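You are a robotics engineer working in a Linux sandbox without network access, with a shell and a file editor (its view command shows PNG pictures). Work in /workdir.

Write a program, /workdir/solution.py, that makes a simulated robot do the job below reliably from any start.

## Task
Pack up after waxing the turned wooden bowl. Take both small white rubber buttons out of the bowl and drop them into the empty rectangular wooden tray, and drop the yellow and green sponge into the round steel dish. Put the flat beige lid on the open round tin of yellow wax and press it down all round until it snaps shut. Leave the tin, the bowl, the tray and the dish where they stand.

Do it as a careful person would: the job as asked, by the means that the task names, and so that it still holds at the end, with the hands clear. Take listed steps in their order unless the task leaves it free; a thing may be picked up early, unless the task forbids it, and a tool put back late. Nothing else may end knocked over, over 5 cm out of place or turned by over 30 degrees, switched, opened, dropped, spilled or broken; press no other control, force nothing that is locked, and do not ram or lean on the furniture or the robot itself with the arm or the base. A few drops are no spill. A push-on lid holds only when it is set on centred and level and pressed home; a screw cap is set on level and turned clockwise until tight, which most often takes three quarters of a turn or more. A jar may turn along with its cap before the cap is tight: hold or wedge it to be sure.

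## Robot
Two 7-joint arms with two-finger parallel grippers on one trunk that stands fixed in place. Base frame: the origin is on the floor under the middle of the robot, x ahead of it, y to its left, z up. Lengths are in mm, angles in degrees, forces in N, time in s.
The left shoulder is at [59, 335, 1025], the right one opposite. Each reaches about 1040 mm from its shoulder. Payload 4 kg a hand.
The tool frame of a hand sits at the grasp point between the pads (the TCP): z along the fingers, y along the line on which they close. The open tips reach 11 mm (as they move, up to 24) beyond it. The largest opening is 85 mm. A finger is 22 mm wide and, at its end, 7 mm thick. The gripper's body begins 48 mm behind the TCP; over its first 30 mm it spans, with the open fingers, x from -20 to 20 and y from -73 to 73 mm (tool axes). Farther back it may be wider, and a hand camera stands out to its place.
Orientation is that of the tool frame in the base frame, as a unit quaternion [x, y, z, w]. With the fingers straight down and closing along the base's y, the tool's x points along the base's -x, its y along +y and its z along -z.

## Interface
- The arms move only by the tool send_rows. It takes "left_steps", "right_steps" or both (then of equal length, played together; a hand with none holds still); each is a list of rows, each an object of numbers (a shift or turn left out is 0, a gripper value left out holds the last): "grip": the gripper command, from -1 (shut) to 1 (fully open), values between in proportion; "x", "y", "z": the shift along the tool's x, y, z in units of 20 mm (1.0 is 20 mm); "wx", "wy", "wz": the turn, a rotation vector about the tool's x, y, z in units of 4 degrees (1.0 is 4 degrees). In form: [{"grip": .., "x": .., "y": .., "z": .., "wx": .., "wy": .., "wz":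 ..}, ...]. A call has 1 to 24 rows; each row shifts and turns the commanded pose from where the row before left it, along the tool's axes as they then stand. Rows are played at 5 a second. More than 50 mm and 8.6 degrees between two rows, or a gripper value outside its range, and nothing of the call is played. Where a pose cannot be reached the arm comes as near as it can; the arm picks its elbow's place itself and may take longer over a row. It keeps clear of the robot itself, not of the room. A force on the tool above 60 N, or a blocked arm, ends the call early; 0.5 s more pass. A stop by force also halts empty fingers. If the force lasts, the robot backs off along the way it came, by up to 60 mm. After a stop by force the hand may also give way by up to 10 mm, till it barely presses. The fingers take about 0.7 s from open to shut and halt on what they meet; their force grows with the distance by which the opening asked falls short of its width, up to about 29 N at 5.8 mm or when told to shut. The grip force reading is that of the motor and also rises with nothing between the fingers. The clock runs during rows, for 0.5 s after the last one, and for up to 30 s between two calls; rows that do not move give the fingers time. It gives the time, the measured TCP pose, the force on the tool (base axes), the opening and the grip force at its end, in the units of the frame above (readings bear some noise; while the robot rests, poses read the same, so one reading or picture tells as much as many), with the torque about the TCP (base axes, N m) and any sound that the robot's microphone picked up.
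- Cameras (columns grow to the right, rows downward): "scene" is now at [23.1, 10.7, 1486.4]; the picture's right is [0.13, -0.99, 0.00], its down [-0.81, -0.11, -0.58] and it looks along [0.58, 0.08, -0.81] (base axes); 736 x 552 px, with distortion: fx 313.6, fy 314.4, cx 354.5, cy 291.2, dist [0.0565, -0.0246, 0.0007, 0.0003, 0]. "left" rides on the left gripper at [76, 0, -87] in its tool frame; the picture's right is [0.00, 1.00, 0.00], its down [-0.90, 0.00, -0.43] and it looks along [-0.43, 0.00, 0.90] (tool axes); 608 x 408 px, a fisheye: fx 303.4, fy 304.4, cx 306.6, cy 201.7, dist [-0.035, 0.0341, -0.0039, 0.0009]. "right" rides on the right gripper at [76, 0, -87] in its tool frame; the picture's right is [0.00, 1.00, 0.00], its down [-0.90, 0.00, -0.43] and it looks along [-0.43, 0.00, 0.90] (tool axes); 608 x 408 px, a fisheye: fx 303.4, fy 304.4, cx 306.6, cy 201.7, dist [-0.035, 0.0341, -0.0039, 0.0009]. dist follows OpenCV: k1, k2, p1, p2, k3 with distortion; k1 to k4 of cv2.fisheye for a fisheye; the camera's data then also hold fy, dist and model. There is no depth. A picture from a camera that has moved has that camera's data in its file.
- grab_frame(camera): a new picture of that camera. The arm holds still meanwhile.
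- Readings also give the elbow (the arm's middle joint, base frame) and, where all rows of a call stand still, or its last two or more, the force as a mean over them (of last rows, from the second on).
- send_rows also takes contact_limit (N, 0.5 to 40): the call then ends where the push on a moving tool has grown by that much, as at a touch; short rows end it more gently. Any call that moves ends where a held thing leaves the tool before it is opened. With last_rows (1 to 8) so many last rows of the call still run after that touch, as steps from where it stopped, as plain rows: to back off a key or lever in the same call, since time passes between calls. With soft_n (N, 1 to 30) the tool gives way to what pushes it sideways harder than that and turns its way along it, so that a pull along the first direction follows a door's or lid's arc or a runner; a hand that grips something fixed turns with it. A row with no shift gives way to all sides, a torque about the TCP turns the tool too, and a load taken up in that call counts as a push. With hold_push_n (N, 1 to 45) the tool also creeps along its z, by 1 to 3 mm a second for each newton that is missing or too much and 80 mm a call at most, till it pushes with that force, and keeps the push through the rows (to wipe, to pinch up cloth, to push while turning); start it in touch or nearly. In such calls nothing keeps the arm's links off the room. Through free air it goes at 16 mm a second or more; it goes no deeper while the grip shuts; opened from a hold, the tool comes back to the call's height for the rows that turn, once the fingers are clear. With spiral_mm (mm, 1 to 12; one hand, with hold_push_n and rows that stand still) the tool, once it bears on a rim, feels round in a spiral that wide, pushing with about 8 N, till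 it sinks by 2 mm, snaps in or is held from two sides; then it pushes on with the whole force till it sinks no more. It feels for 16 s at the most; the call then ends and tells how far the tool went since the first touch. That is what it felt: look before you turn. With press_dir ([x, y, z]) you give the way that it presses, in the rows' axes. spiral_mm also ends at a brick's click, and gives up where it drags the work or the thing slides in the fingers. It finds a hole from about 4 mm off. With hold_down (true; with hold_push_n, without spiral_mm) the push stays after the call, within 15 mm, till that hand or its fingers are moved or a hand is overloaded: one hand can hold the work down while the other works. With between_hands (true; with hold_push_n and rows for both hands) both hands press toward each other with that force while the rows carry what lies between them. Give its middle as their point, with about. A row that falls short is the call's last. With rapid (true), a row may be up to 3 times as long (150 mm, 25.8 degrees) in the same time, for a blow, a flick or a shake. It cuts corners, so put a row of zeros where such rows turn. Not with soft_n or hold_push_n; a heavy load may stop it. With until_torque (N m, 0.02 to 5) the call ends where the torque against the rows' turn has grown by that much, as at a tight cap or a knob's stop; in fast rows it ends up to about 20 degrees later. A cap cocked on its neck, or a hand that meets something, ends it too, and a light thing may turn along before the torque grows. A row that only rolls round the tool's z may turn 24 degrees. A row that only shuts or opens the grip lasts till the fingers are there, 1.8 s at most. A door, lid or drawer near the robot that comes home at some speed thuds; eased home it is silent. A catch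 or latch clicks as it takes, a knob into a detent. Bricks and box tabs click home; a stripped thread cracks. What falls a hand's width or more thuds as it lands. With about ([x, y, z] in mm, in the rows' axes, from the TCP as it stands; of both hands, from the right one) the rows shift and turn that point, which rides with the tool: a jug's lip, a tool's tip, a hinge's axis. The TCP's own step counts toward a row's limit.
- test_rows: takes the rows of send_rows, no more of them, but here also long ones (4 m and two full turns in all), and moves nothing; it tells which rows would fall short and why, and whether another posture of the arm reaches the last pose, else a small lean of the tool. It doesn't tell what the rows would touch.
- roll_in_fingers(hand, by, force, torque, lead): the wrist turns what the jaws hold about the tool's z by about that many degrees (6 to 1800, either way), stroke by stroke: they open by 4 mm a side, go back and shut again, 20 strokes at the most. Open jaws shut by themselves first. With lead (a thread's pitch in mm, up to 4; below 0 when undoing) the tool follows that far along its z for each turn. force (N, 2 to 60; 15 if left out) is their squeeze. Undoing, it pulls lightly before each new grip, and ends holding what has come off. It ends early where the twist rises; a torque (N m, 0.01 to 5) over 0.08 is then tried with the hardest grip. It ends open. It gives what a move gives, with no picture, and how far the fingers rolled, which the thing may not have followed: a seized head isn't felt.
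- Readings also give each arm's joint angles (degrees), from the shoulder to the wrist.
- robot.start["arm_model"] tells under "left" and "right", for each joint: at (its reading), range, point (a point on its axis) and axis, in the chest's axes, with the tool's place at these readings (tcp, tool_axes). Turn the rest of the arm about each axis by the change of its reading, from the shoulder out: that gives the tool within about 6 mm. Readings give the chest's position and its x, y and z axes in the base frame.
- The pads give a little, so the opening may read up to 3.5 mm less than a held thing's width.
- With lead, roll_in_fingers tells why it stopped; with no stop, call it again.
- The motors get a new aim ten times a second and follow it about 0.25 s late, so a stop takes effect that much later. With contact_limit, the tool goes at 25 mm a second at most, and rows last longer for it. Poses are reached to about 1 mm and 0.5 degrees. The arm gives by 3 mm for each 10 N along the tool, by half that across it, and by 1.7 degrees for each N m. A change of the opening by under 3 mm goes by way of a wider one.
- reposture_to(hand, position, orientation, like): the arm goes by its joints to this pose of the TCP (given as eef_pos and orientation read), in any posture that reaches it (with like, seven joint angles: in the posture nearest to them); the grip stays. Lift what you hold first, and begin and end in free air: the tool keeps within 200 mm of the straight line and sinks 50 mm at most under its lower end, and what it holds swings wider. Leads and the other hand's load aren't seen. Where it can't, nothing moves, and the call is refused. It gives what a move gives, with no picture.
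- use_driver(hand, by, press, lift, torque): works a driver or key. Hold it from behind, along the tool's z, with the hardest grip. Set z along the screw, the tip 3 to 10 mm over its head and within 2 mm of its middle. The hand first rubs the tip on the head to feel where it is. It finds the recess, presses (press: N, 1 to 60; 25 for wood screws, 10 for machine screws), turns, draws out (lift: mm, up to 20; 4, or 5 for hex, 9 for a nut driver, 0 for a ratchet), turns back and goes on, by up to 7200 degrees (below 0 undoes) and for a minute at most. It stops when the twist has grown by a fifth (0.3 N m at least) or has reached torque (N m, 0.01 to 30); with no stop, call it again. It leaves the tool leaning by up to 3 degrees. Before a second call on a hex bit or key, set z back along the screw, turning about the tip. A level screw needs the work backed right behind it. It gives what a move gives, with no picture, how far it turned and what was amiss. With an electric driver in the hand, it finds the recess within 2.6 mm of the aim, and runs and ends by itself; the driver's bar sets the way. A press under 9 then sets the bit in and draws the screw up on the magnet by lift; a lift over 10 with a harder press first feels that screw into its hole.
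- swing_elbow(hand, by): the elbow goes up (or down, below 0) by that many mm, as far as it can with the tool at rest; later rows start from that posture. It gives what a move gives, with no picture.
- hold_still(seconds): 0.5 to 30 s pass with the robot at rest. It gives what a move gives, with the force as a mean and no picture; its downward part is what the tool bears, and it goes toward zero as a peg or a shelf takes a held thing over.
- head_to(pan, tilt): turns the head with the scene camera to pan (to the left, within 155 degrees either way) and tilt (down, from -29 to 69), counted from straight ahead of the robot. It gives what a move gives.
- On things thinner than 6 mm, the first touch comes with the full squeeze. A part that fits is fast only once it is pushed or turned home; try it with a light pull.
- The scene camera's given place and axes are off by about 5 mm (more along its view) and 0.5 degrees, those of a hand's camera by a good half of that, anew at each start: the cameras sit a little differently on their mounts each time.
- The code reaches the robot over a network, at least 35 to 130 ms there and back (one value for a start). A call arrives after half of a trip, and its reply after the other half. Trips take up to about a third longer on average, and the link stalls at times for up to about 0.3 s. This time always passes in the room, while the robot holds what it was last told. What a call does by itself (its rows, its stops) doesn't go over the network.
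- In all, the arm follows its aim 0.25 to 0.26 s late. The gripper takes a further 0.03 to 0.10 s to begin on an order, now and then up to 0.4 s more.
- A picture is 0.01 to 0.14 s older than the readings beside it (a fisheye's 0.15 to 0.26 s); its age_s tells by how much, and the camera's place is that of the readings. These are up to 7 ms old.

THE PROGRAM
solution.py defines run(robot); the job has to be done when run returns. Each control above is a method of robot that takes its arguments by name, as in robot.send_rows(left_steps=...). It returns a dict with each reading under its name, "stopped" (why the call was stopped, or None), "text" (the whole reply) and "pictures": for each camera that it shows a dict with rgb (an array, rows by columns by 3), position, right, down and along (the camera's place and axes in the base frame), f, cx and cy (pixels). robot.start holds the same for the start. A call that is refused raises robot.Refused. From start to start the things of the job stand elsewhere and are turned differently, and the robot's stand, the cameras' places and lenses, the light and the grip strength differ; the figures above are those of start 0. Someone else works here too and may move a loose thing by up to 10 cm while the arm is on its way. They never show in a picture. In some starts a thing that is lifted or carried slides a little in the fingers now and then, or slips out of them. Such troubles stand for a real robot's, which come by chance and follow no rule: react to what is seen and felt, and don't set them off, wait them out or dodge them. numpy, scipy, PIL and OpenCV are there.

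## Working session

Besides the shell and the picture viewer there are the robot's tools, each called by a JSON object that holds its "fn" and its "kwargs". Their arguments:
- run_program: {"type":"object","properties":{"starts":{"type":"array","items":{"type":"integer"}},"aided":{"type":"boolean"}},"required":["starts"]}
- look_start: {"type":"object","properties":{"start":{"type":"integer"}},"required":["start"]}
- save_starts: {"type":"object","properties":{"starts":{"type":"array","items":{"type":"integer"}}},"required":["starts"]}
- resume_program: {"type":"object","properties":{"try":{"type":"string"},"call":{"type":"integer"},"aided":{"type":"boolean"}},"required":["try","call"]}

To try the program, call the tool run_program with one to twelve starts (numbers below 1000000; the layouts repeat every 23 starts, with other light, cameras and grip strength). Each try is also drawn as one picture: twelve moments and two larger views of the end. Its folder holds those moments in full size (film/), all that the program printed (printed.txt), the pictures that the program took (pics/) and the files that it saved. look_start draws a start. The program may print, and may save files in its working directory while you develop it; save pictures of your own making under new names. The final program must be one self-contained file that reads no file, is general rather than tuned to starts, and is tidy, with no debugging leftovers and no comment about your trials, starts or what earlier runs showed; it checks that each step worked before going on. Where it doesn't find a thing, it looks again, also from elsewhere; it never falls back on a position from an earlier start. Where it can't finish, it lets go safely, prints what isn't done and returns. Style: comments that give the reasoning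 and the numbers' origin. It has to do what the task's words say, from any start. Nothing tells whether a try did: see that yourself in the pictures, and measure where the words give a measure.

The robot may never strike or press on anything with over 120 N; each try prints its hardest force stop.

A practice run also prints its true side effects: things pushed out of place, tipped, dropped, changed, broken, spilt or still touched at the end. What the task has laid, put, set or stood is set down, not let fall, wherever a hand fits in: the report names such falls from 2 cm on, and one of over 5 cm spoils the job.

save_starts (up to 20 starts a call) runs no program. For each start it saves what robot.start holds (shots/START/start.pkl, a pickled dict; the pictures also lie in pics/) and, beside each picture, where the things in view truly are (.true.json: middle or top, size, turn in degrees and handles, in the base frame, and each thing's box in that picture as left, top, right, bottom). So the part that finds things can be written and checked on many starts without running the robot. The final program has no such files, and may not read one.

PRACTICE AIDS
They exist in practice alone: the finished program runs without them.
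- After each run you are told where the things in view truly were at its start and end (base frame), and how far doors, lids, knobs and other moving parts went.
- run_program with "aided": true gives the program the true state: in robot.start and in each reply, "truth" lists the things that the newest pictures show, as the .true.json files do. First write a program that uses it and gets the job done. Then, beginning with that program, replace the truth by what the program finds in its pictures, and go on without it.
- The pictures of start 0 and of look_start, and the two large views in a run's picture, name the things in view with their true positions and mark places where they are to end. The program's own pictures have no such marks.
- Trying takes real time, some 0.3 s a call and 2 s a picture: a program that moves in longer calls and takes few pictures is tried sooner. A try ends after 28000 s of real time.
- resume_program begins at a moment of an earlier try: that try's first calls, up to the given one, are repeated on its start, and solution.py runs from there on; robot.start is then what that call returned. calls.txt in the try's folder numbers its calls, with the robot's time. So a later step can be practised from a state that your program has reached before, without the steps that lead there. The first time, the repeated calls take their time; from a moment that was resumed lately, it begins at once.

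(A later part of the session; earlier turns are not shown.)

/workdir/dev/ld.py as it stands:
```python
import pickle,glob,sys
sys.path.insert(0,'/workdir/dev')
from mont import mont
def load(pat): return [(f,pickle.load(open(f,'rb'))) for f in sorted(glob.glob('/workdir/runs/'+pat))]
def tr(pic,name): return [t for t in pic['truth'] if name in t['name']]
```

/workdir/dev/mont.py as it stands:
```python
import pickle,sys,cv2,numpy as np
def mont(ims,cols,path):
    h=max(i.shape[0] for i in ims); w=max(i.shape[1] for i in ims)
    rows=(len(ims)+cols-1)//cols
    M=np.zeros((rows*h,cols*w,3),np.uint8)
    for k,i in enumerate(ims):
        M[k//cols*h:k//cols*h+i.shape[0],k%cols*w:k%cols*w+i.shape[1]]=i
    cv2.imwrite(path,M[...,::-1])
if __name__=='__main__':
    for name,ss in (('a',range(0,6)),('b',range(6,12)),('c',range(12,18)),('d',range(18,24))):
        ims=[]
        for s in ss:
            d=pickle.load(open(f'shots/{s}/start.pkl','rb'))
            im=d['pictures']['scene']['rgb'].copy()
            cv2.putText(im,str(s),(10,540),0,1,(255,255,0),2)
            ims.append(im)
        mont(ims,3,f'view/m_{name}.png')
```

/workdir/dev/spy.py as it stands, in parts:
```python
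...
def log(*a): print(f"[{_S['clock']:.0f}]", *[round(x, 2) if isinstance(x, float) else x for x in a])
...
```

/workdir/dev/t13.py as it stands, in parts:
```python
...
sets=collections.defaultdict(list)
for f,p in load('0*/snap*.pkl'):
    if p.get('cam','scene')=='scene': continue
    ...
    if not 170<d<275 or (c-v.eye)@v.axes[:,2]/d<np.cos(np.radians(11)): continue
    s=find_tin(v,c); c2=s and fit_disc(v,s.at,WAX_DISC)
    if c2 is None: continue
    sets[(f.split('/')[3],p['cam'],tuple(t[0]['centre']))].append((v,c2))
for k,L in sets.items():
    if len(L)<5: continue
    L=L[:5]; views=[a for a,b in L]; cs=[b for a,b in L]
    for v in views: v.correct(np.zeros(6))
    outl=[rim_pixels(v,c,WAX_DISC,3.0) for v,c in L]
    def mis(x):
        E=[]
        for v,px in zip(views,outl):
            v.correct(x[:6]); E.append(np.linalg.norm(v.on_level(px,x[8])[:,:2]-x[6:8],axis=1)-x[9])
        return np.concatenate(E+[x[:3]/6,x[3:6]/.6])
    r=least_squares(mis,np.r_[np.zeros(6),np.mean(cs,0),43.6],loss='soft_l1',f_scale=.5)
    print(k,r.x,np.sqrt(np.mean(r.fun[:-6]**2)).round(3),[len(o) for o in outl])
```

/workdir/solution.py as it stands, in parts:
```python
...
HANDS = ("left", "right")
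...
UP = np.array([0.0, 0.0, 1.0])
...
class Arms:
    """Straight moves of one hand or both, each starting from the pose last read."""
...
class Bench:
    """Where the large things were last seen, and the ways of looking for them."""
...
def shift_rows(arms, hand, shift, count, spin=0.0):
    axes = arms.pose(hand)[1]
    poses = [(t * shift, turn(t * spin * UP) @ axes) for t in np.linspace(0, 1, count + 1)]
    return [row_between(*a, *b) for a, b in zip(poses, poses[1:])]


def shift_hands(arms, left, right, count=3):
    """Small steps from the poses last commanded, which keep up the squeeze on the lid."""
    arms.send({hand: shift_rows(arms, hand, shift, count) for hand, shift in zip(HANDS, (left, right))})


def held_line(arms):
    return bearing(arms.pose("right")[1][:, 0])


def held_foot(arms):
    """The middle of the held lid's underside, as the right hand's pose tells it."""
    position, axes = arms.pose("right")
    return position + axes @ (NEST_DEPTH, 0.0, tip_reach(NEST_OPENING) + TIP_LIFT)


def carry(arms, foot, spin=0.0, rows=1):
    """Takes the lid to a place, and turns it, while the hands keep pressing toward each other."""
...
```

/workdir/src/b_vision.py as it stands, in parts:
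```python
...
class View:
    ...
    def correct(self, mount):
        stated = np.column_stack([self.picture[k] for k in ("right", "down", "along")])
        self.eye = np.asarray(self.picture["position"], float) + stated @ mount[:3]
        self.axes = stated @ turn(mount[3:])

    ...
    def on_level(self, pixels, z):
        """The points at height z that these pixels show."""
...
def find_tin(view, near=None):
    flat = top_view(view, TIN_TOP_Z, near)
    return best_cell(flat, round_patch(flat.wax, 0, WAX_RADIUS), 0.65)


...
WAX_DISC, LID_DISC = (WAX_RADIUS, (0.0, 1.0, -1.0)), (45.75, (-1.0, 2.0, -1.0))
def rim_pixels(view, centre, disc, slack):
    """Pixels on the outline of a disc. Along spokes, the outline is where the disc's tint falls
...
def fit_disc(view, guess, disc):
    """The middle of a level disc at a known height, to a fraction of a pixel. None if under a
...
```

{"fn": "resume_program", "kwargs": {"try": "019_start7", "call": 199, "aided": true}}

```text
start 7: the program ran to its end; ended at 312 s after 27 calls; force stops 0; side effects: wax tin lid is still touched; picture: runs/020_start7/film.png
truly, at the start (base frame, mm): tin of beeswax polish middle [601.0, -139.0, 927.0], turned 73.0 degrees; rubber gripping button middle [678.0, 130.0, 874.0], turned -90.0 degrees; button tray middle [559.0, 512.0, 863.0], turned 49.0 degrees; rubber gripping button middle [722.0, 130.0, 874.0], turned -90.0 degrees; waxing sponge middle [700.0, 82.0, 870.0]; steel parts dish middle [780.0, -170.0, 873.0], turned -90.0 degrees; cherry bowl blank middle [580.0, -150.0, 882.0], turned -90.0 degrees; wax tin lid middle [530.0, -340.0, 855.0], turned -90.0 degrees; drilled plywood strip middle [735.0, -400.0, 858.0], turned -94.0 degrees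; turned cherry bowl middle [700.0, 100.0, 882.0], turned -90.0 degrees
truly, at the end (base frame, mm): tin of beeswax polish middle [631.0, -126.0, 927.0], turned 70.0 degrees; rubber gripping button middle [540.0, 492.0, 872.0], turned -3.0 degrees; button tray middle [560.0, 512.0, 863.0], turned 49.0 degrees; rubber gripping button middle [577.0, 534.0, 872.0], turned 7.0 degrees; waxing sponge middle [773.0, -170.0, 867.0]; steel parts dish middle [780.0, -170.0, 873.0], turned -90.0 degrees; wax tin lid middle [631.0, -126.0, 936.0], turned -114.0 degrees; cherry bowl blank middle [580.0, -150.0, 882.0], turned -90.0 degrees; turned cherry bowl middle [700.0, 100.0, 882.0], turned -90.0 degrees; tool drawer middle [629.0, 50.0, 719.0], slid to 0.0 (shut 0.0, open 330.0); drilled plywood strip middle [735.0, -400.0, 858.0], turned -94.0 degrees; fourth plywood jaw middle [960.0, -37.0, 935.0], slid to -0.0 (shut 0.0, open 18.0); third plywood jaw middle [909.0, 86.0, 935.0], slid to 0.0 (shut 0.0, open 18.0); long chuck key middle [996.0, -173.0, 859.0], turned -82.0 degrees; pencil middle [970.0, -250.0, 854.0], turned -15.0 degrees; slotted anvil plate middle [885.0, -411.0, 898.0], turned to 0.0 degrees (shut 0.0, open 270.0)
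truly, parts that move: tool drawer slides from 0 (shut) to 330 (open) mm: 0 at the start, 0 to 0 on the way, 0 at the end; third plywood jaw slides from 0 (shut) to 18 (open) mm: 0 at the start, 0 to 0 on the way, 0 at the end; fourth plywood jaw slides from 0 (shut) to 18 (open) mm: -0 at the start, -0 to -0 on the way, -0 at the end; slotted anvil plate turns from 0 (shut) to 270 (open) degrees: 0 at the start, 0 to 0 on the way, 0 at the end; second plywood jaw slides from 0 (shut) to 18 (open) mm: 0 at the start, 0 to 0 on the way, 0 at the end; fixings drawer slides from 0 (shut) to 330 (open) mm: 0 at the start, 0 to 0 on the way, 0 at the end; drill stop button slides from 0 (shut) to 3 (open) mm: -0 at the start, -0 to -0 on the way, -0 at the end; drill spindle turns from 0 (shut) to 360 (open) degrees: 0 at the start, 0 to 0 on the way, 0 at the end
[287] over [ 632.5 -137.5  948.5] [0.9 0.8 1.3] ["right joints allow a turn about the tool's z of: [190.0, -200.0]"]
[288] [([601.0, -139.0, 927.0], 0)]
[291] HEARD 4 heard: snap
[291] press [ 632.3 -137.2  940.9] [-1.   1.2  8.5] ["right joints allow a turn about the tool's z of: [190.0, -200.0]", 'heard: snap']
[292] rest [ 632.3 -137.2  941. ] [-1.2  0.5  8.3] []
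[292] [([602.0, -139.0, 927.0], 0)]
[293] up [ 630.3 -138.1  941.1] [-0.2  0.1 -0.7] ["right joints allow a turn about the tool's z of: [190.0, -200.0]"]
[294] [([601.0, -139.0, 927.0], 0)]
[296] over [ 571.4 -135.4  947.4] [ 0.3 -0.1  0.3] ["right joints allow a turn about the tool's z of: [210.0, -210.0]"]
[297] [([600.0, -140.0, 927.0], 0)]
[299] press [ 571.6 -134.7  940.7] [-4.4 -0.6 17.8] ["right joints allow a turn about the tool's z of: [210.0, -210.0]"]
[300] rest [ 571.8 -134.7  940.7] [-3.5 -1.3 17.4] []
[300] [([601.0, -139.0, 927.0], 0)]
[302] up [ 571.3 -135.7  940.9] [1.3 2.3 5.1] ["right joints allow a turn about the tool's z of: [210.0, -210.0]"]
[303] [([601.0, -140.0, 927.0], 0)]
[304] over [ 615.2 -113.   942.2] [ 0.  -0.6  0.1] ["right joints allow a turn about the tool's z of: [190.0, -200.0]"]
[305] MOVED tin of beeswax polish [ 601. -140.  927.] -> [ 630. -127.  927.] since 302.7 hands [833, 49]
[305] MOVED wax tin lid [ 601. -140.  936.] -> [ 630. -127.  936.] since 302.7 hands [831, 43]
[305] [([630.0, -127.0, 927.0], 0)]
[308] press [ 615.9 -112.8  940.6] [-3.8 -2.4 17.7] ["right joints allow a turn about the tool's z of: [190.0, -200.0]"]
[309] rest [ 616.1 -112.7  940.6] [-2.7 -1.6 18.4] []
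[309] [([631.0, -127.0, 927.0], 0)]
[310] up [ 616.4 -112.6  940.9] [-1.2 -2.   8.4] ["right joints allow a turn about the tool's z of: [190.0, -200.0]"]
[311] [([631.0, -126.0, 927.0], 0)]
```

```bash
cd /workdir; cat > dev/e11.py <<'E'


def run(robot):
    arms = Arms(robot); bench = Bench(arms)
    def st(w): log(w, held_foot(arms), held_line(arms), arms.now["stopped"], [l for l in arms.now["text"].split("\n") if not l.startswith(("left_", "right_", "clock", "chest", "head"))], [arms.now[h + "_joint angles"] for h in HANDS], [arms.now[h + "_elbow"] for h in HANDS])
    st("start")
    carry(arms, np.array([584.5, -124, 953])); st("carry")
    shift_hands(arms, -30 * UP, -30 * UP, 6); st("shift")
    print(robot.test_rows(left_steps=shift_rows(arms, "left", -20 * UP, 4), right_steps=shift_rows(arms, "right", -20 * UP, 4))["text"])
    print({h: [j["range"] for j in robot.start["arm_model"][h]["joints"]] for h in HANDS} if "arm_model" in robot.start else robot.start.keys())
E
cat src/[a-g]*.py dev/e11.py dev/spy.py > solution.py
```

```text
(no output)
```

{"fn": "resume_program", "kwargs": {"try": "019_start0", "call": 174, "aided": true}}

```text
start 0: the program crashed; ended at 249 s after 3 calls; force stops 0; side effects: wax tin lid is still touched; picture: runs/021_start0/film.png
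truly, at the start (base frame, mm): tin of beeswax polish middle [584.0, -123.0, 927.0], turned -99.0 degrees; rubber gripping button middle [678.0, 180.0, 874.0], turned -90.0 degrees; button tray middle [581.0, 534.0, 863.0], turned 89.0 degrees; rubber gripping button middle [722.0, 180.0, 874.0], turned -90.0 degrees; waxing sponge middle [700.0, 132.0, 870.0]; steel parts dish middle [771.0, -133.0, 873.0], turned -115.0 degrees; turned cherry bowl middle [700.0, 150.0, 882.0], turned -90.0 degrees; drilled plywood strip middle [550.0, -550.0, 858.0], turned -90.0 degrees; cherry bowl blank middle [580.0, -100.0, 882.0], turned -90.0 degrees
truly, at the end (base frame, mm): tin of beeswax polish middle [584.0, -123.0, 927.0], turned -99.0 degrees; rubber gripping button middle [585.0, 563.0, 872.0], turned 8.0 degrees; button tray middle [581.0, 534.0, 863.0], turned 89.0 degrees; rubber gripping button middle [580.0, 502.0, 872.0], turned -118.0 degrees; waxing sponge middle [769.0, -131.0, 867.0]; steel parts dish middle [771.0, -133.0, 873.0], turned -115.0 degrees; wax tin lid middle [584.0, -126.0, 1009.0], turned -109.0 degrees; cherry bowl blank middle [580.0, -100.0, 882.0], turned -90.0 degrees; drilled plywood strip middle [735.0, -350.0, 858.0], turned -94.0 degrees; turned cherry bowl middle [700.0, 150.0, 882.0], turned -90.0 degrees; press ram middle [899.0, -360.0, 1054.0], slid to 0.0 (shut 0.0, open 29.0); tool drawer middle [629.0, 100.0, 719.0], slid to 0.0 (shut 0.0, open 330.0); slotted anvil plate middle [885.0, -361.0, 898.0], turned to 0.0 degrees (shut 0.0, open 270.0); long chuck key middle [996.0, -123.0, 859.0], turned -82.0 degrees; finishing drawer middle [629.0, -440.0, 719.0], slid to 0.0 (shut 0.0, open 330.0); pencil middle [970.0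, -200.0, 854.0], turned -15.0 degrees
truly, parts that move: tool drawer slides from 0 (shut) to 330 (open) mm: 0 at the start, 0 to 0 on the way, 0 at the end; press ram slides from 0 (shut) to 29 (open) mm: 0 at the start, 0 to 0 on the way, 0 at the end; fourth plywood jaw slides from 0 (shut) to 18 (open) mm: -0 at the start, -0 to -0 on the way, -0 at the end; third plywood jaw slides from 0 (shut) to 18 (open) mm: 0 at the start, 0 to 0 on the way, 0 at the end; slotted anvil plate turns from 0 (shut) to 270 (open) degrees: 0 at the start, 0 to 0 on the way, 0 at the end; second plywood jaw slides from 0 (shut) to 18 (open) mm: 0 at the start, 0 to 0 on the way, 0 at the end; first plywood jaw slides from 0 (shut) to 18 (open) mm: 0 at the start, 0 to 0 on the way, 0 at the end; fixings drawer slides from 0 (shut) to 330 (open) mm: 0 at the start, 0 to 0 on the way, 0 at the end
[247] start [ 581.8 -123.9 1019.6] 104.54 None ['taken'] [[-121.0, -73.0, -67.6, 86.8, -123.9, 117.9, 175.3], [4.6, 38.2, -27.2, 56.3, 17.4, 89.3, 77.6]] [[259.5, -22.6, 1143.3], [319.3, -317.6, 1358.4]]
[248] carry [ 581.8 -126.3 1009.3] 104.54 None ['left hand out of reach, approached as far as the arm can: row 1 (row 1: joint 6, 7 at its end (1 is at the shoulder); short by 6.0 mm and 0.0 degrees)', "left joints allow a turn about the tool's z of: [0.0, -360.0]", "right joints allow a turn about the tool's z of: [280.0, -110.0]"] [[-121.1, -73.2, -67.8, 87.0, -124.0, 117.8, 175.5], [4.0, 38.2, -27.2, 58.4, 17.3, 87.2, 77.5]] [[259.7, -21.1, 1141.7], [320.0, -317.1, 1354.8]]
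[249] shift [ 583.3 -125.5  999.5] 103.97 None ['left hand out of reach, approached as far as the arm can: row 2 (row 2: joint 6, 7 at its end (1 is at the shoulder); short by 6.0 mm and 0.0 degrees)', "left joints allow a turn about the tool's z of: [0.0, -360.0]", "right joints allow a turn about the tool's z of: [280.0, -110.0]"] [[-120.8, -73.6, -68.1, 87.4, -124.3, 117.6, 175.6], [3.9, 38.4, -27.1, 59.8, 17.3, 85.5, 76.9]] [[257.3, -21.9, 1136.7], [318.3, -320.2, 1356.6]]
every row is in reach
Traceback (most recent call last):
  File "solution.py", line 1225, in run
    def run(robot): _run(_Spy(robot))
                    ~~~~^^^^^^^^^^^^^
  File "solution.py", line 1189, in run
    print({h: [j["range"] for j in robot.start["arm_model"][h]["joints"]] for h in HANDS} if "arm_model" in robot.start else robot.start.keys())
                                   ~~~~~~~~~~~~~~~~~~~~~~~~~~~^^^^^^^^^^
KeyError: 'joints'
```

```bash
cd /workdir; python3 - <<'E'
import pickle,numpy as np
np.set_printoptions(precision=0,suppress=True,linewidth=200)
s=pickle.load(open('shots/0/start.pkl','rb'))
print(s['arm_model']['left']); print(s['arm_model']['right'])
print([k for k in s])
exec(open('dev/ld.py').read())
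for run in ('019_start0','019_start7'):
    last=None
    for f,p in load(run+'/snap*.pkl'):
        n=p['now']; j=np.array(n['left_joint angles'])
        if last is None or abs(j-last).max()>3: print(f[-22:-4],j,np.array(n['left_elbow']),np.array(n['left_eef_pos']),'R',np.array(n['right_joint angles']))
        last=j
E
```

```text
{'at': [-13.2, 9.63, -37.75, 85.54, 5.88, 86.82, 155.52], 'range': [[-175.0, 175.0], [-126.0, 126.0], [-175.0, 175.0], [2.0, 145.0], [-175.0, 175.0], [-117.0, 117.0], [-175.0, 175.0]], 'point': [[60.0, 330.0, -128.4], [58.8, 335.2, 0.0], [91.6, 349.5, 207.4], [123.3, 351.7, 415.5], [310.1, 259.7, 404.6], [406.2, 215.7, 398.8], [406.2, 215.5, 231.3]], 'axis': [[0.0, 0.0, -1.0], [-0.2283, 0.9736, 0.0], [0.1629, 0.0382, 0.9859], [0.4072, 0.9076, -0.1025], [0.9086, -0.4139, -0.0553], [0.4146, 0.91, -0.0001], [0.0001, -0.0002, -1.0]], 'slides': [False, False, False, False, False, False, False], 'tcp': [406.2, 215.4, 89.3], 'tool_axes': [[-1.0, 0.0001, -0.0001], [0.0001, 1.0, -0.0002], [0.0001, -0.0002, -1.0]]}
{'at': [-5.64, 5.28, 38.81, 77.45, -3.35, 98.41, -136.15], 'range': [[-175.0, 175.0], [-126.0, 126.0], [-175.0, 175.0], [2.0, 145.0], [-175.0, 175.0], [-117.0, 117.0], [-175.0, 175.0]], 'point': [[60.0, -330.0, -128.4], [59.5, -335.4, 0.0], [78.1, -343.6, 209.5], [101.8, -341.0, 418.6], [255.0, -479.2, 448.8], [330.7, -551.7, 464.3], [330.8, -551.6, 296.8]], 'axis': [[0.0, 0.0, 1.0], [0.0983, 0.9952, 0.0], [-0.0916, 0.0091, -0.9958], [0.6977, 0.7141, -0.0577], [-0.7135, 0.6852, -0.1464], [0.6927, 0.7212, 0.0], [-0.0002, 0.0001, 1.0]], 'slides': [False, False, False, False, False, False, False], 'tcp': [330.9, -551.6, 154.8], 'tool_axes': [[-1.0, 0.0, -0.0002], [0.0, 1.0, -0.0001], [0.0002, -0.0001, -1.0]]}
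['stopped', 'text', 'clock', 'left_eef_pos', 'left_orientation', 'left_wrist_force', 'left_ft_torque', 'left_grip_width', 'left_grasp_force', 'left_joint angles', 'left_elbow', 'right_eef_pos', 'right_orientation', 'right_wrist_force', 'right_ft_torque', 'right_grip_width', 'right_grasp_force', 'right_joint angles', 'right_elbow', 'chest position', 'chest axes', 'head pan, tilt', 'pictures', 'arm_model']
rt0/snap_005_scene [-43.  11.   6.  79.  -1.  90.  29.] [ 113.  387. 1441.] [ 329.  620. 1129.] R [-28.  11.  25.  79.  -5.  90.  32.]
art0/snap_008_left [ 30.  42. -28.  41.  20.  88.  -8.] [ 302.  192. 1340.] [ 550.  -84. 1096.] R [-28.  11.  25.  79.  -5.  90.  32.]
art0/snap_011_left [ 26.  49. -42.  42.  33.  84.  68.] [ 347.  196. 1302.] [ 578.  -98. 1038.] R [-28.  11.  25.  79.  -5.  90.  32.]
art0/snap_015_left [ 50.  23.  12. 117.  19. -12. -21.] [ 170.  208. 1412.] [521. -69. 979.] R [-28.  11.  25.  79.  -5.  90.  32.]
art0/snap_019_left [37. 42. -9. 52.  6. 74. -3.] [ 287.  167. 1342.] [ 557.  -99. 1016.] R [-28.  11.  25.  79.  -5.  90.  32.]
art0/snap_022_left [ 45.  44.   7.  44.  -5.  80. -79.] [ 271.  128. 1326.] [ 556. -120. 1039.] R [-28.  11.  25.  79.  -5.  90.  32.]
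art0/snap_026_left [14. 33. -3. 60.  2. 75. -1.] [ 282.  279. 1378.] [ 642.  162. 1060.] R [-28.  11.  25.  79.  -5.  90.  32.]
art0/snap_030_left [14. 36. -3. 72.  2. 60. -1.] [ 296.  277. 1370.] [646. 166. 971.] R [-28.  11.  25.  79.  -5.  90.  32.]
art0/snap_041_left [-60.  26. -58.  91.  27.  65. -23.] [ 144.  488. 1408.] [ 505.  498. 1026.] R [-28.  11.  25.  79.  -5.  90.  32.]
art0/snap_050_left [-54.  32. -54.  83.  30.  68. -23.] [ 178.  508. 1386.] [ 548.  522. 1025.] R [-28.  11.  25.  79.  -5.  90.  32.]
art0/snap_054_left [-56.  32. -53.  93.  33.  58. -27.] [ 178.  516. 1384.] [529. 514. 969.] R [-28.  11.  25.  79.  -5.  90.  32.]
art0/snap_059_left [ -4.  46. -55.  50.  41.  86. -19.] [ 359.  362. 1321.] [ 670.  159. 1059.] R [-28.  11.  25.  79.  -5.  90.  32.]
art0/snap_063_left [-11.  46. -55.  70.  42.  70. -26.] [ 352.  392. 1319.] [646. 165. 971.] R [-28.  11.  25.  79.  -5.  90.  32.]
art0/snap_074_left [-57.  29. -55.  86.  29.  66. -23.] [ 162.  499. 1396.] [ 529.  514. 1026.] R [-28.  11.  25.  79.  -5.  90.  32.]
art0/snap_083_left [-52.  31. -51.  82.  29.  68. -22.] [ 185.  504. 1386.] [ 552.  524. 1023.] R [-28.  11.  25.  79.  -5.  90.  32.]
art0/snap_087_left [-54.  31. -51.  93.  31.  57. -26.] [ 179.  508. 1387.] [530. 512. 970.] R [-28.  11.  25.  79.  -5.  90.  32.]
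rt0/snap_092_right [-88.  19. -60.  77.  17.  93.  10.] [  54.  464. 1421.] [ 329.  620. 1132.] R [18. 21. -5. 72.  2. 75. -1.]
rt0/snap_154_right [-128.  -38. -175.   95.  -84.    7.  176.] [ 205.  114. 1357.] [ 492. -236.  927.] R [-15.  35. -24.  86.  15.  63. 114.]
rt0/snap_163_right [ -95.  -96.  -65.   92. -133.   88.  141.] [ 86. -88. 977.] [ 499. -245.  887.] R [-14.  37. -23.  90.  17.  57. 111.]
rt0/snap_169_right [ -98.  -80.  -58.   81. -121.   94.  136.] [ 106.  -83. 1097.] [ 499. -246. 1045.] R [-15.  29. -26.  72.  13.  81. 115.]
art0/snap_172_left [-122.  -72.  -68.   85. -123.  118.  175.] [ 263.  -18. 1147.] [ 570.  -70. 1044.] R [  7.  37. -21.  56.  13.  89.  80.]
rt0/snap_218_right [-176.  -32.  -87.   79.  -34.  102.   68.] [ 288.  301. 1376.] [ 341.  600. 1123.] R [22. 31. -3. 76.  1. 73. -3.]
rt7/snap_005_scene [-16.  12.  41.  79.  -8.  91.  36.] [ 150.  361. 1432.] [ 330.  619. 1131.] R [-55.  12.  -9.  78.   2.  91.  26.]
art7/snap_008_left [42. 41.  4. 41. -3. 84.  2.] [ 269.  153. 1343.] [ 565. -103. 1091.] R [-55.  12.  -9.  78.   2.  91.  26.]
art7/snap_011_left [ 36.  48. -10.  37.   8.  83.  79.] [ 314.  153. 1311.] [ 589. -107. 1039.] R [-55.  12.  -9.  78.   2.  91.  26.]
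art7/snap_015_left [ 34.  25.  -9. 114. -15. -11.  17.] [ 206.  235. 1407.] [533. -78. 980.] R [-55.  12.  -9.  78.   2.  91.  26.]
art7/snap_019_left [45. 44. 11. 48. -8. 76.  4.] [ 273.  130. 1329.] [ 569. -108. 1017.] R [-55.  12.  -9.  78.   2.  91.  26.]
art7/snap_022_left [ 49.  48.  24.  37. -19.  85. -74.] [ 268.   95. 1303.] [ 570. -131. 1038.] R [-55.  12.  -9.  78.   2.  91.  26.]
art7/snap_026_left [ 26.  37.  15.  53. -10.  79.   6.] [ 292.  223. 1357.] [ 655.  118. 1061.] R [-55.  12.  -9.  78.   2.  91.  26.]
art7/snap_030_left [ 27.  38.  14.  69. -10.  63.   7.] [ 291.  221. 1356.] [647. 121. 971.] R [-55.  12.  -9.  78.   2.  91.  26.]
art7/snap_042_left [-0. 15. 27. 95. -9. 60. 10.] [ 172.  337. 1430.] [ 496.  500. 1028.] R [-55.  12.  -9.  78.   2.  91.  26.]
art7/snap_051_left [ -1.  19.  27.  90. -12.  61.  11.] [ 199.  340. 1420.] [ 528.  502. 1025.] R [-55.  12.  -9.  78.   2.  91.  26.]
art7/snap_055_left [ -1.  20.  26. 100. -12.  51.  12.] [ 202.  340. 1419.] [507. 495. 972.] R [-55.  12.  -9.  78.   2.  91.  26.]
art7/snap_060_left [24. 40. 12. 48. -9. 81.  5.] [ 306.  222. 1348.] [ 669.  109. 1059.] R [-55.  12.  -9.  78.   2.  91.  26.]
art7/snap_064_left [ 27.  38.  13.  68. -10.  63.   7.] [ 295.  218. 1360.] [647. 119. 971.] R [-55.  12.  -9.  78.   2.  91.  26.]
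art7/snap_075_left [  4.  17.  31.  94. -11.  60.  11.] [ 184.  329. 1426.] [ 506.  491. 1025.] R [-55.  12.  -9.  78.   2.  91.  26.]
art7/snap_084_left [  1.  20.  30.  90. -13.  62.  12.] [ 205.  333. 1419.] [ 529.  502. 1025.] R [-55.  12.  -9.  78.   2.  91.  26.]
art7/snap_088_left [  1.  20.  29. 100. -14.  51.  14.] [ 207.  331. 1421.] [506. 494. 969.] R [-55.  12.  -9.  78.   2.  91.  26.]
rt7/snap_093_right [-18.  12.  37.  79.  -7.  91.  35.] [ 148.  362. 1436.] [ 333.  617. 1130.] R [  0.  26. -33.  68.  16.  78. -11.]
rt7/snap_154_right [53. 42. -2. 86. 11.  6. 80.] [ 234.  104. 1338.] [ 491. -286.  927.] R [-33.  42. -48.  84.  32.  69. 106.]
rt7/snap_163_right [54. 47. -2. 85. 12.  3. 79.] [ 245.   85. 1310.] [ 499. -292.  885.] R [-32.  43. -46.  89.  34.  62. 103.]
rt7/snap_169_right [49. 36. -9. 73. 12. 26. 82.] [ 224.  148. 1363.] [ 500. -292. 1046.] R [-32.  34. -50.  72.  26.  84. 110.]
art7/snap_175_left [ -6.  43. -55.  80.   5.  36. 132.] [ 339.  366. 1336.] [ 589.  -84. 1042.] R [ -1.  43. -40.  53.  27.  92.  75.]
rt7/snap_183_right [ -6.  47. -54.  86.   8.  28. 134.] [ 364.  369. 1311.] [588. -83. 980.] R [ -3.  44. -39.  62.  27.  82.  73.]
rt7/snap_199_right [-55.  12. -10.  78.   2.  91.  25.] [ 103.  402. 1434.] [ 330.  620. 1131.] R [ 10.  35. -22.  73.  12.  75. -11.]
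```

```bash
cd /workdir; python3 - <<'E'
s=open('dev/t13.py').read()
s=s[:s.index('for k,L in sets.items():')].replace("s=find_tin(v,c); c2=s and fit_disc(v,s.at,WAX_DISC)","c2=fit_disc(v,c+UP,WAX_DISC)")
s+='''
for k,L in sets.items():
    if len(L)<5: continue
    slant=[abs(v.axes[2,2]) for v,c in L[:5]]
    print(k,np.array(slant))
    for name,LL,fix in (('free5',L[:5],0),('fix5',L[:5],1),('fix4',[x for x,s_ in zip(L[:5],slant) if s_>min(slant)],1)):
        views=[a for a,b in LL]; cs=[b for a,b in LL]
        for v in views: v.correct(np.zeros(6))
        outl=[rim_pixels(v,c,WAX_DISC,3.0) for v,c in LL]
        def mis(x):
            E=[]
            for v,px in zip(views,outl):
                v.correct(x[:6]); E.append(np.linalg.norm(v.on_level(px,939 if fix else x[8])[:,:2]-x[6:8],axis=1)-(43.7 if fix else x[9]))
            return np.concatenate(E+[x[:3]/6,x[3:6]/.6])
        r=least_squares(mis,np.r_[np.zeros(6),np.mean(cs,0),43.6],loss='soft_l1',f_scale=.5)
        print('   ',name,r.x,np.sqrt(np.mean(r.fun[:-6]**2)).round(3))
'''
open('dev/t13.py','w').write(s.replace("load('0*/snap*.pkl')","load('01[139]*/snap*.pkl')"))
E
python3 dev/t13.py
```

```text
('011_start1', 'left', (663.0, -154.0, 927.0)) [1.   0.87 0.89 0.98 0.87]
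    free5 [   1.43    0.87    3.18   -0.04    0.14   -0.05  663.61 -153.37  939.11   43.64] 0.144
    fix5 [   1.41    0.9     3.03   -0.03    0.14   -0.01  663.65 -153.39  939.     43.6 ] 0.146
    fix4 [   1.38    1.05    3.01   -0.03    0.11    0.13  663.65 -153.25  939.     43.6 ] 0.132
('011_start1', 'right', (663.0, -154.0, 927.0)) [0.97 0.9  0.89 0.97 0.9 ]
    free5 [   1.62    0.9     2.75   -0.21    0.01   -0.02  662.92 -155.08  938.96   43.62] 0.118
    fix5 [   1.62    0.93    2.36   -0.22    0.01   -0.02  662.91 -155.08  939.     43.6 ] 0.119
    fix4 [   1.58    1.11    2.31   -0.18    0.02    0.    662.92 -155.08  939.     43.6 ] 0.118
('011_start3', 'left', (609.0, -129.0, 927.0)) [0.98 0.9  0.9  0.97 0.9 ]
    free5 [   0.8    -1.53    2.35   -0.24    0.33    0.1   608.01 -129.32  938.95   43.76] 0.128
    fix5 [   0.77   -1.58    2.59   -0.25    0.33    0.13  608.   -129.31  939.     43.6 ] 0.129
    fix4 [   0.83   -1.96    2.73   -0.35    0.34   -0.05  607.99 -129.31  939.     43.6 ] 0.103
('011_start3', 'right', (609.0, -129.0, 927.0)) [0.97 0.9  0.9  0.97 0.9 ]
    free5 [  -2.95    1.5    -2.52   -0.08    0.25   -0.14  609.55 -128.43  939.15   43.56] 0.132
    fix5 [  -2.97    1.59   -2.98   -0.06    0.25   -0.18  609.58 -128.42  939.     43.6 ] 0.136
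    fix4 [  -3.15    1.38   -3.01   -0.12    0.3    -0.2   609.57 -128.44  939.     43.6 ] 0.126
('013_start1', 'left', (663.0, -154.0, 927.0)) [1.   0.87 0.9  0.99 0.87]
    free5 [   1.07    0.95    3.41    0.02    0.22    0.02  663.87 -153.58  938.63   43.72] 0.116
    fix5 [   1.08    0.9     3.08   -0.02    0.22   -0.02  663.74 -153.49  939.     43.6 ] 0.135
    fix4 [   1.07    0.89    3.11   -0.02    0.22    0.02  663.76 -153.52  939.     43.6 ] 0.137
('013_start1', 'right', (663.0, -154.0, 927.0)) [0.97 0.9  0.89 0.97 0.9 ]
    free5 [   1.06    0.75    2.18   -0.33    0.12    0.54  662.71 -155.33  938.89   43.74] 0.114
    fix5 [   1.07    0.7     2.25   -0.34    0.13    0.47  662.68 -155.34  939.     43.6 ] 0.117
    fix4 [   1.29    0.7     2.33   -0.34    0.15   -0.    662.69 -155.34  939.     43.6 ] 0.101
('013_start5', 'left', (628.0, -96.0, 927.0)) [0.98 0.9  0.9  0.97 0.9 ]
    free5 [ -2.7   -1.57  -2.08  -0.03  -0.07  -0.03 628.48 -97.15 938.9   43.81] 0.145
    fix5 [ -2.67  -1.67  -1.68  -0.05  -0.08   0.   628.45 -97.14 939.    43.6 ] 0.147
    fix4 [ -2.65  -1.82  -1.6   -0.08  -0.11   0.15 628.46 -97.15 939.    43.6 ] 0.144
('013_start5', 'right', (628.0, -96.0, 927.0)) [0.97 0.9  0.89 0.97 0.9 ]
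    free5 [  3.3   -0.76   6.7   -0.03   0.17  -0.46 627.08 -95.84 938.98  43.62] 0.138
    fix5 [  3.26  -0.72   6.31  -0.04   0.19  -0.45 627.08 -95.86 939.    43.6 ] 0.139
    fix4 [  2.88  -0.94   6.27  -0.11   0.2    0.07 627.04 -95.9  939.    43.6 ] 0.116
('019_start0', 'right', (584.0, -123.0, 927.0)) [0.97 0.9  0.89 0.97 0.9 ]
    free5 [  -0.08    0.55   -0.31   -0.23   -0.22    0.14  584.43 -123.93  938.9    43.58] 0.14
    fix5 [  -0.09    0.57   -0.95   -0.25   -0.22    0.17  584.4  -123.94  939.     43.6 ] 0.142
    fix4 [   0.04    0.62   -0.96   -0.24   -0.23   -0.01  584.4  -123.93  939.     43.6 ] 0.14
('019_start2', 'left', (645.0, -148.0, 927.0)) [1.   1.   0.88 0.9  1.  ]
    free5 [   0.67    2.21    1.65   -0.09    0.35   -0.18  646.31 -147.51  939.17   43.32] 0.128
    fix5 [   0.67    2.72   -0.03   -0.02    0.34   -0.19  646.37 -147.53  939.     43.6 ] 0.143
    fix4 [   2.45    3.19   -0.42   -0.15    0.32   -0.22  644.5  -148.19  939.     43.6 ] 0.128
('019_start7', 'left', (601.0, -139.0, 927.0)) [0.98 0.9  0.9  0.97 0.9 ]
    free5 [   0.12   -2.77    2.57    0.3     0.41   -0.48  600.05 -138.28  939.1    43.35] 0.135
    fix5 [   0.14   -2.64    1.09    0.29    0.41   -0.51  600.1  -138.34  939.     43.6 ] 0.144
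    fix4 [   0.1    -2.72    1.11    0.27    0.33    0.06  600.03 -138.37  939.     43.6 ] 0.131
('019_start7', 'right', (601.0, -139.0, 927.0)) [0.97 0.9  0.89 0.97 0.9 ]
    free5 [  -1.23   -0.56    8.77   -0.15    0.15    0.06  601.73 -138.54  939.28   43.57] 0.149
    fix5 [  -1.24   -0.42    8.52   -0.11    0.17    0.01  601.8  -138.52  939.     43.6 ] 0.163
    fix4 [  -1.37   -0.44    8.39   -0.11    0.22   -0.12  601.8  -138.54  939.     43.6 ] 0.147
```

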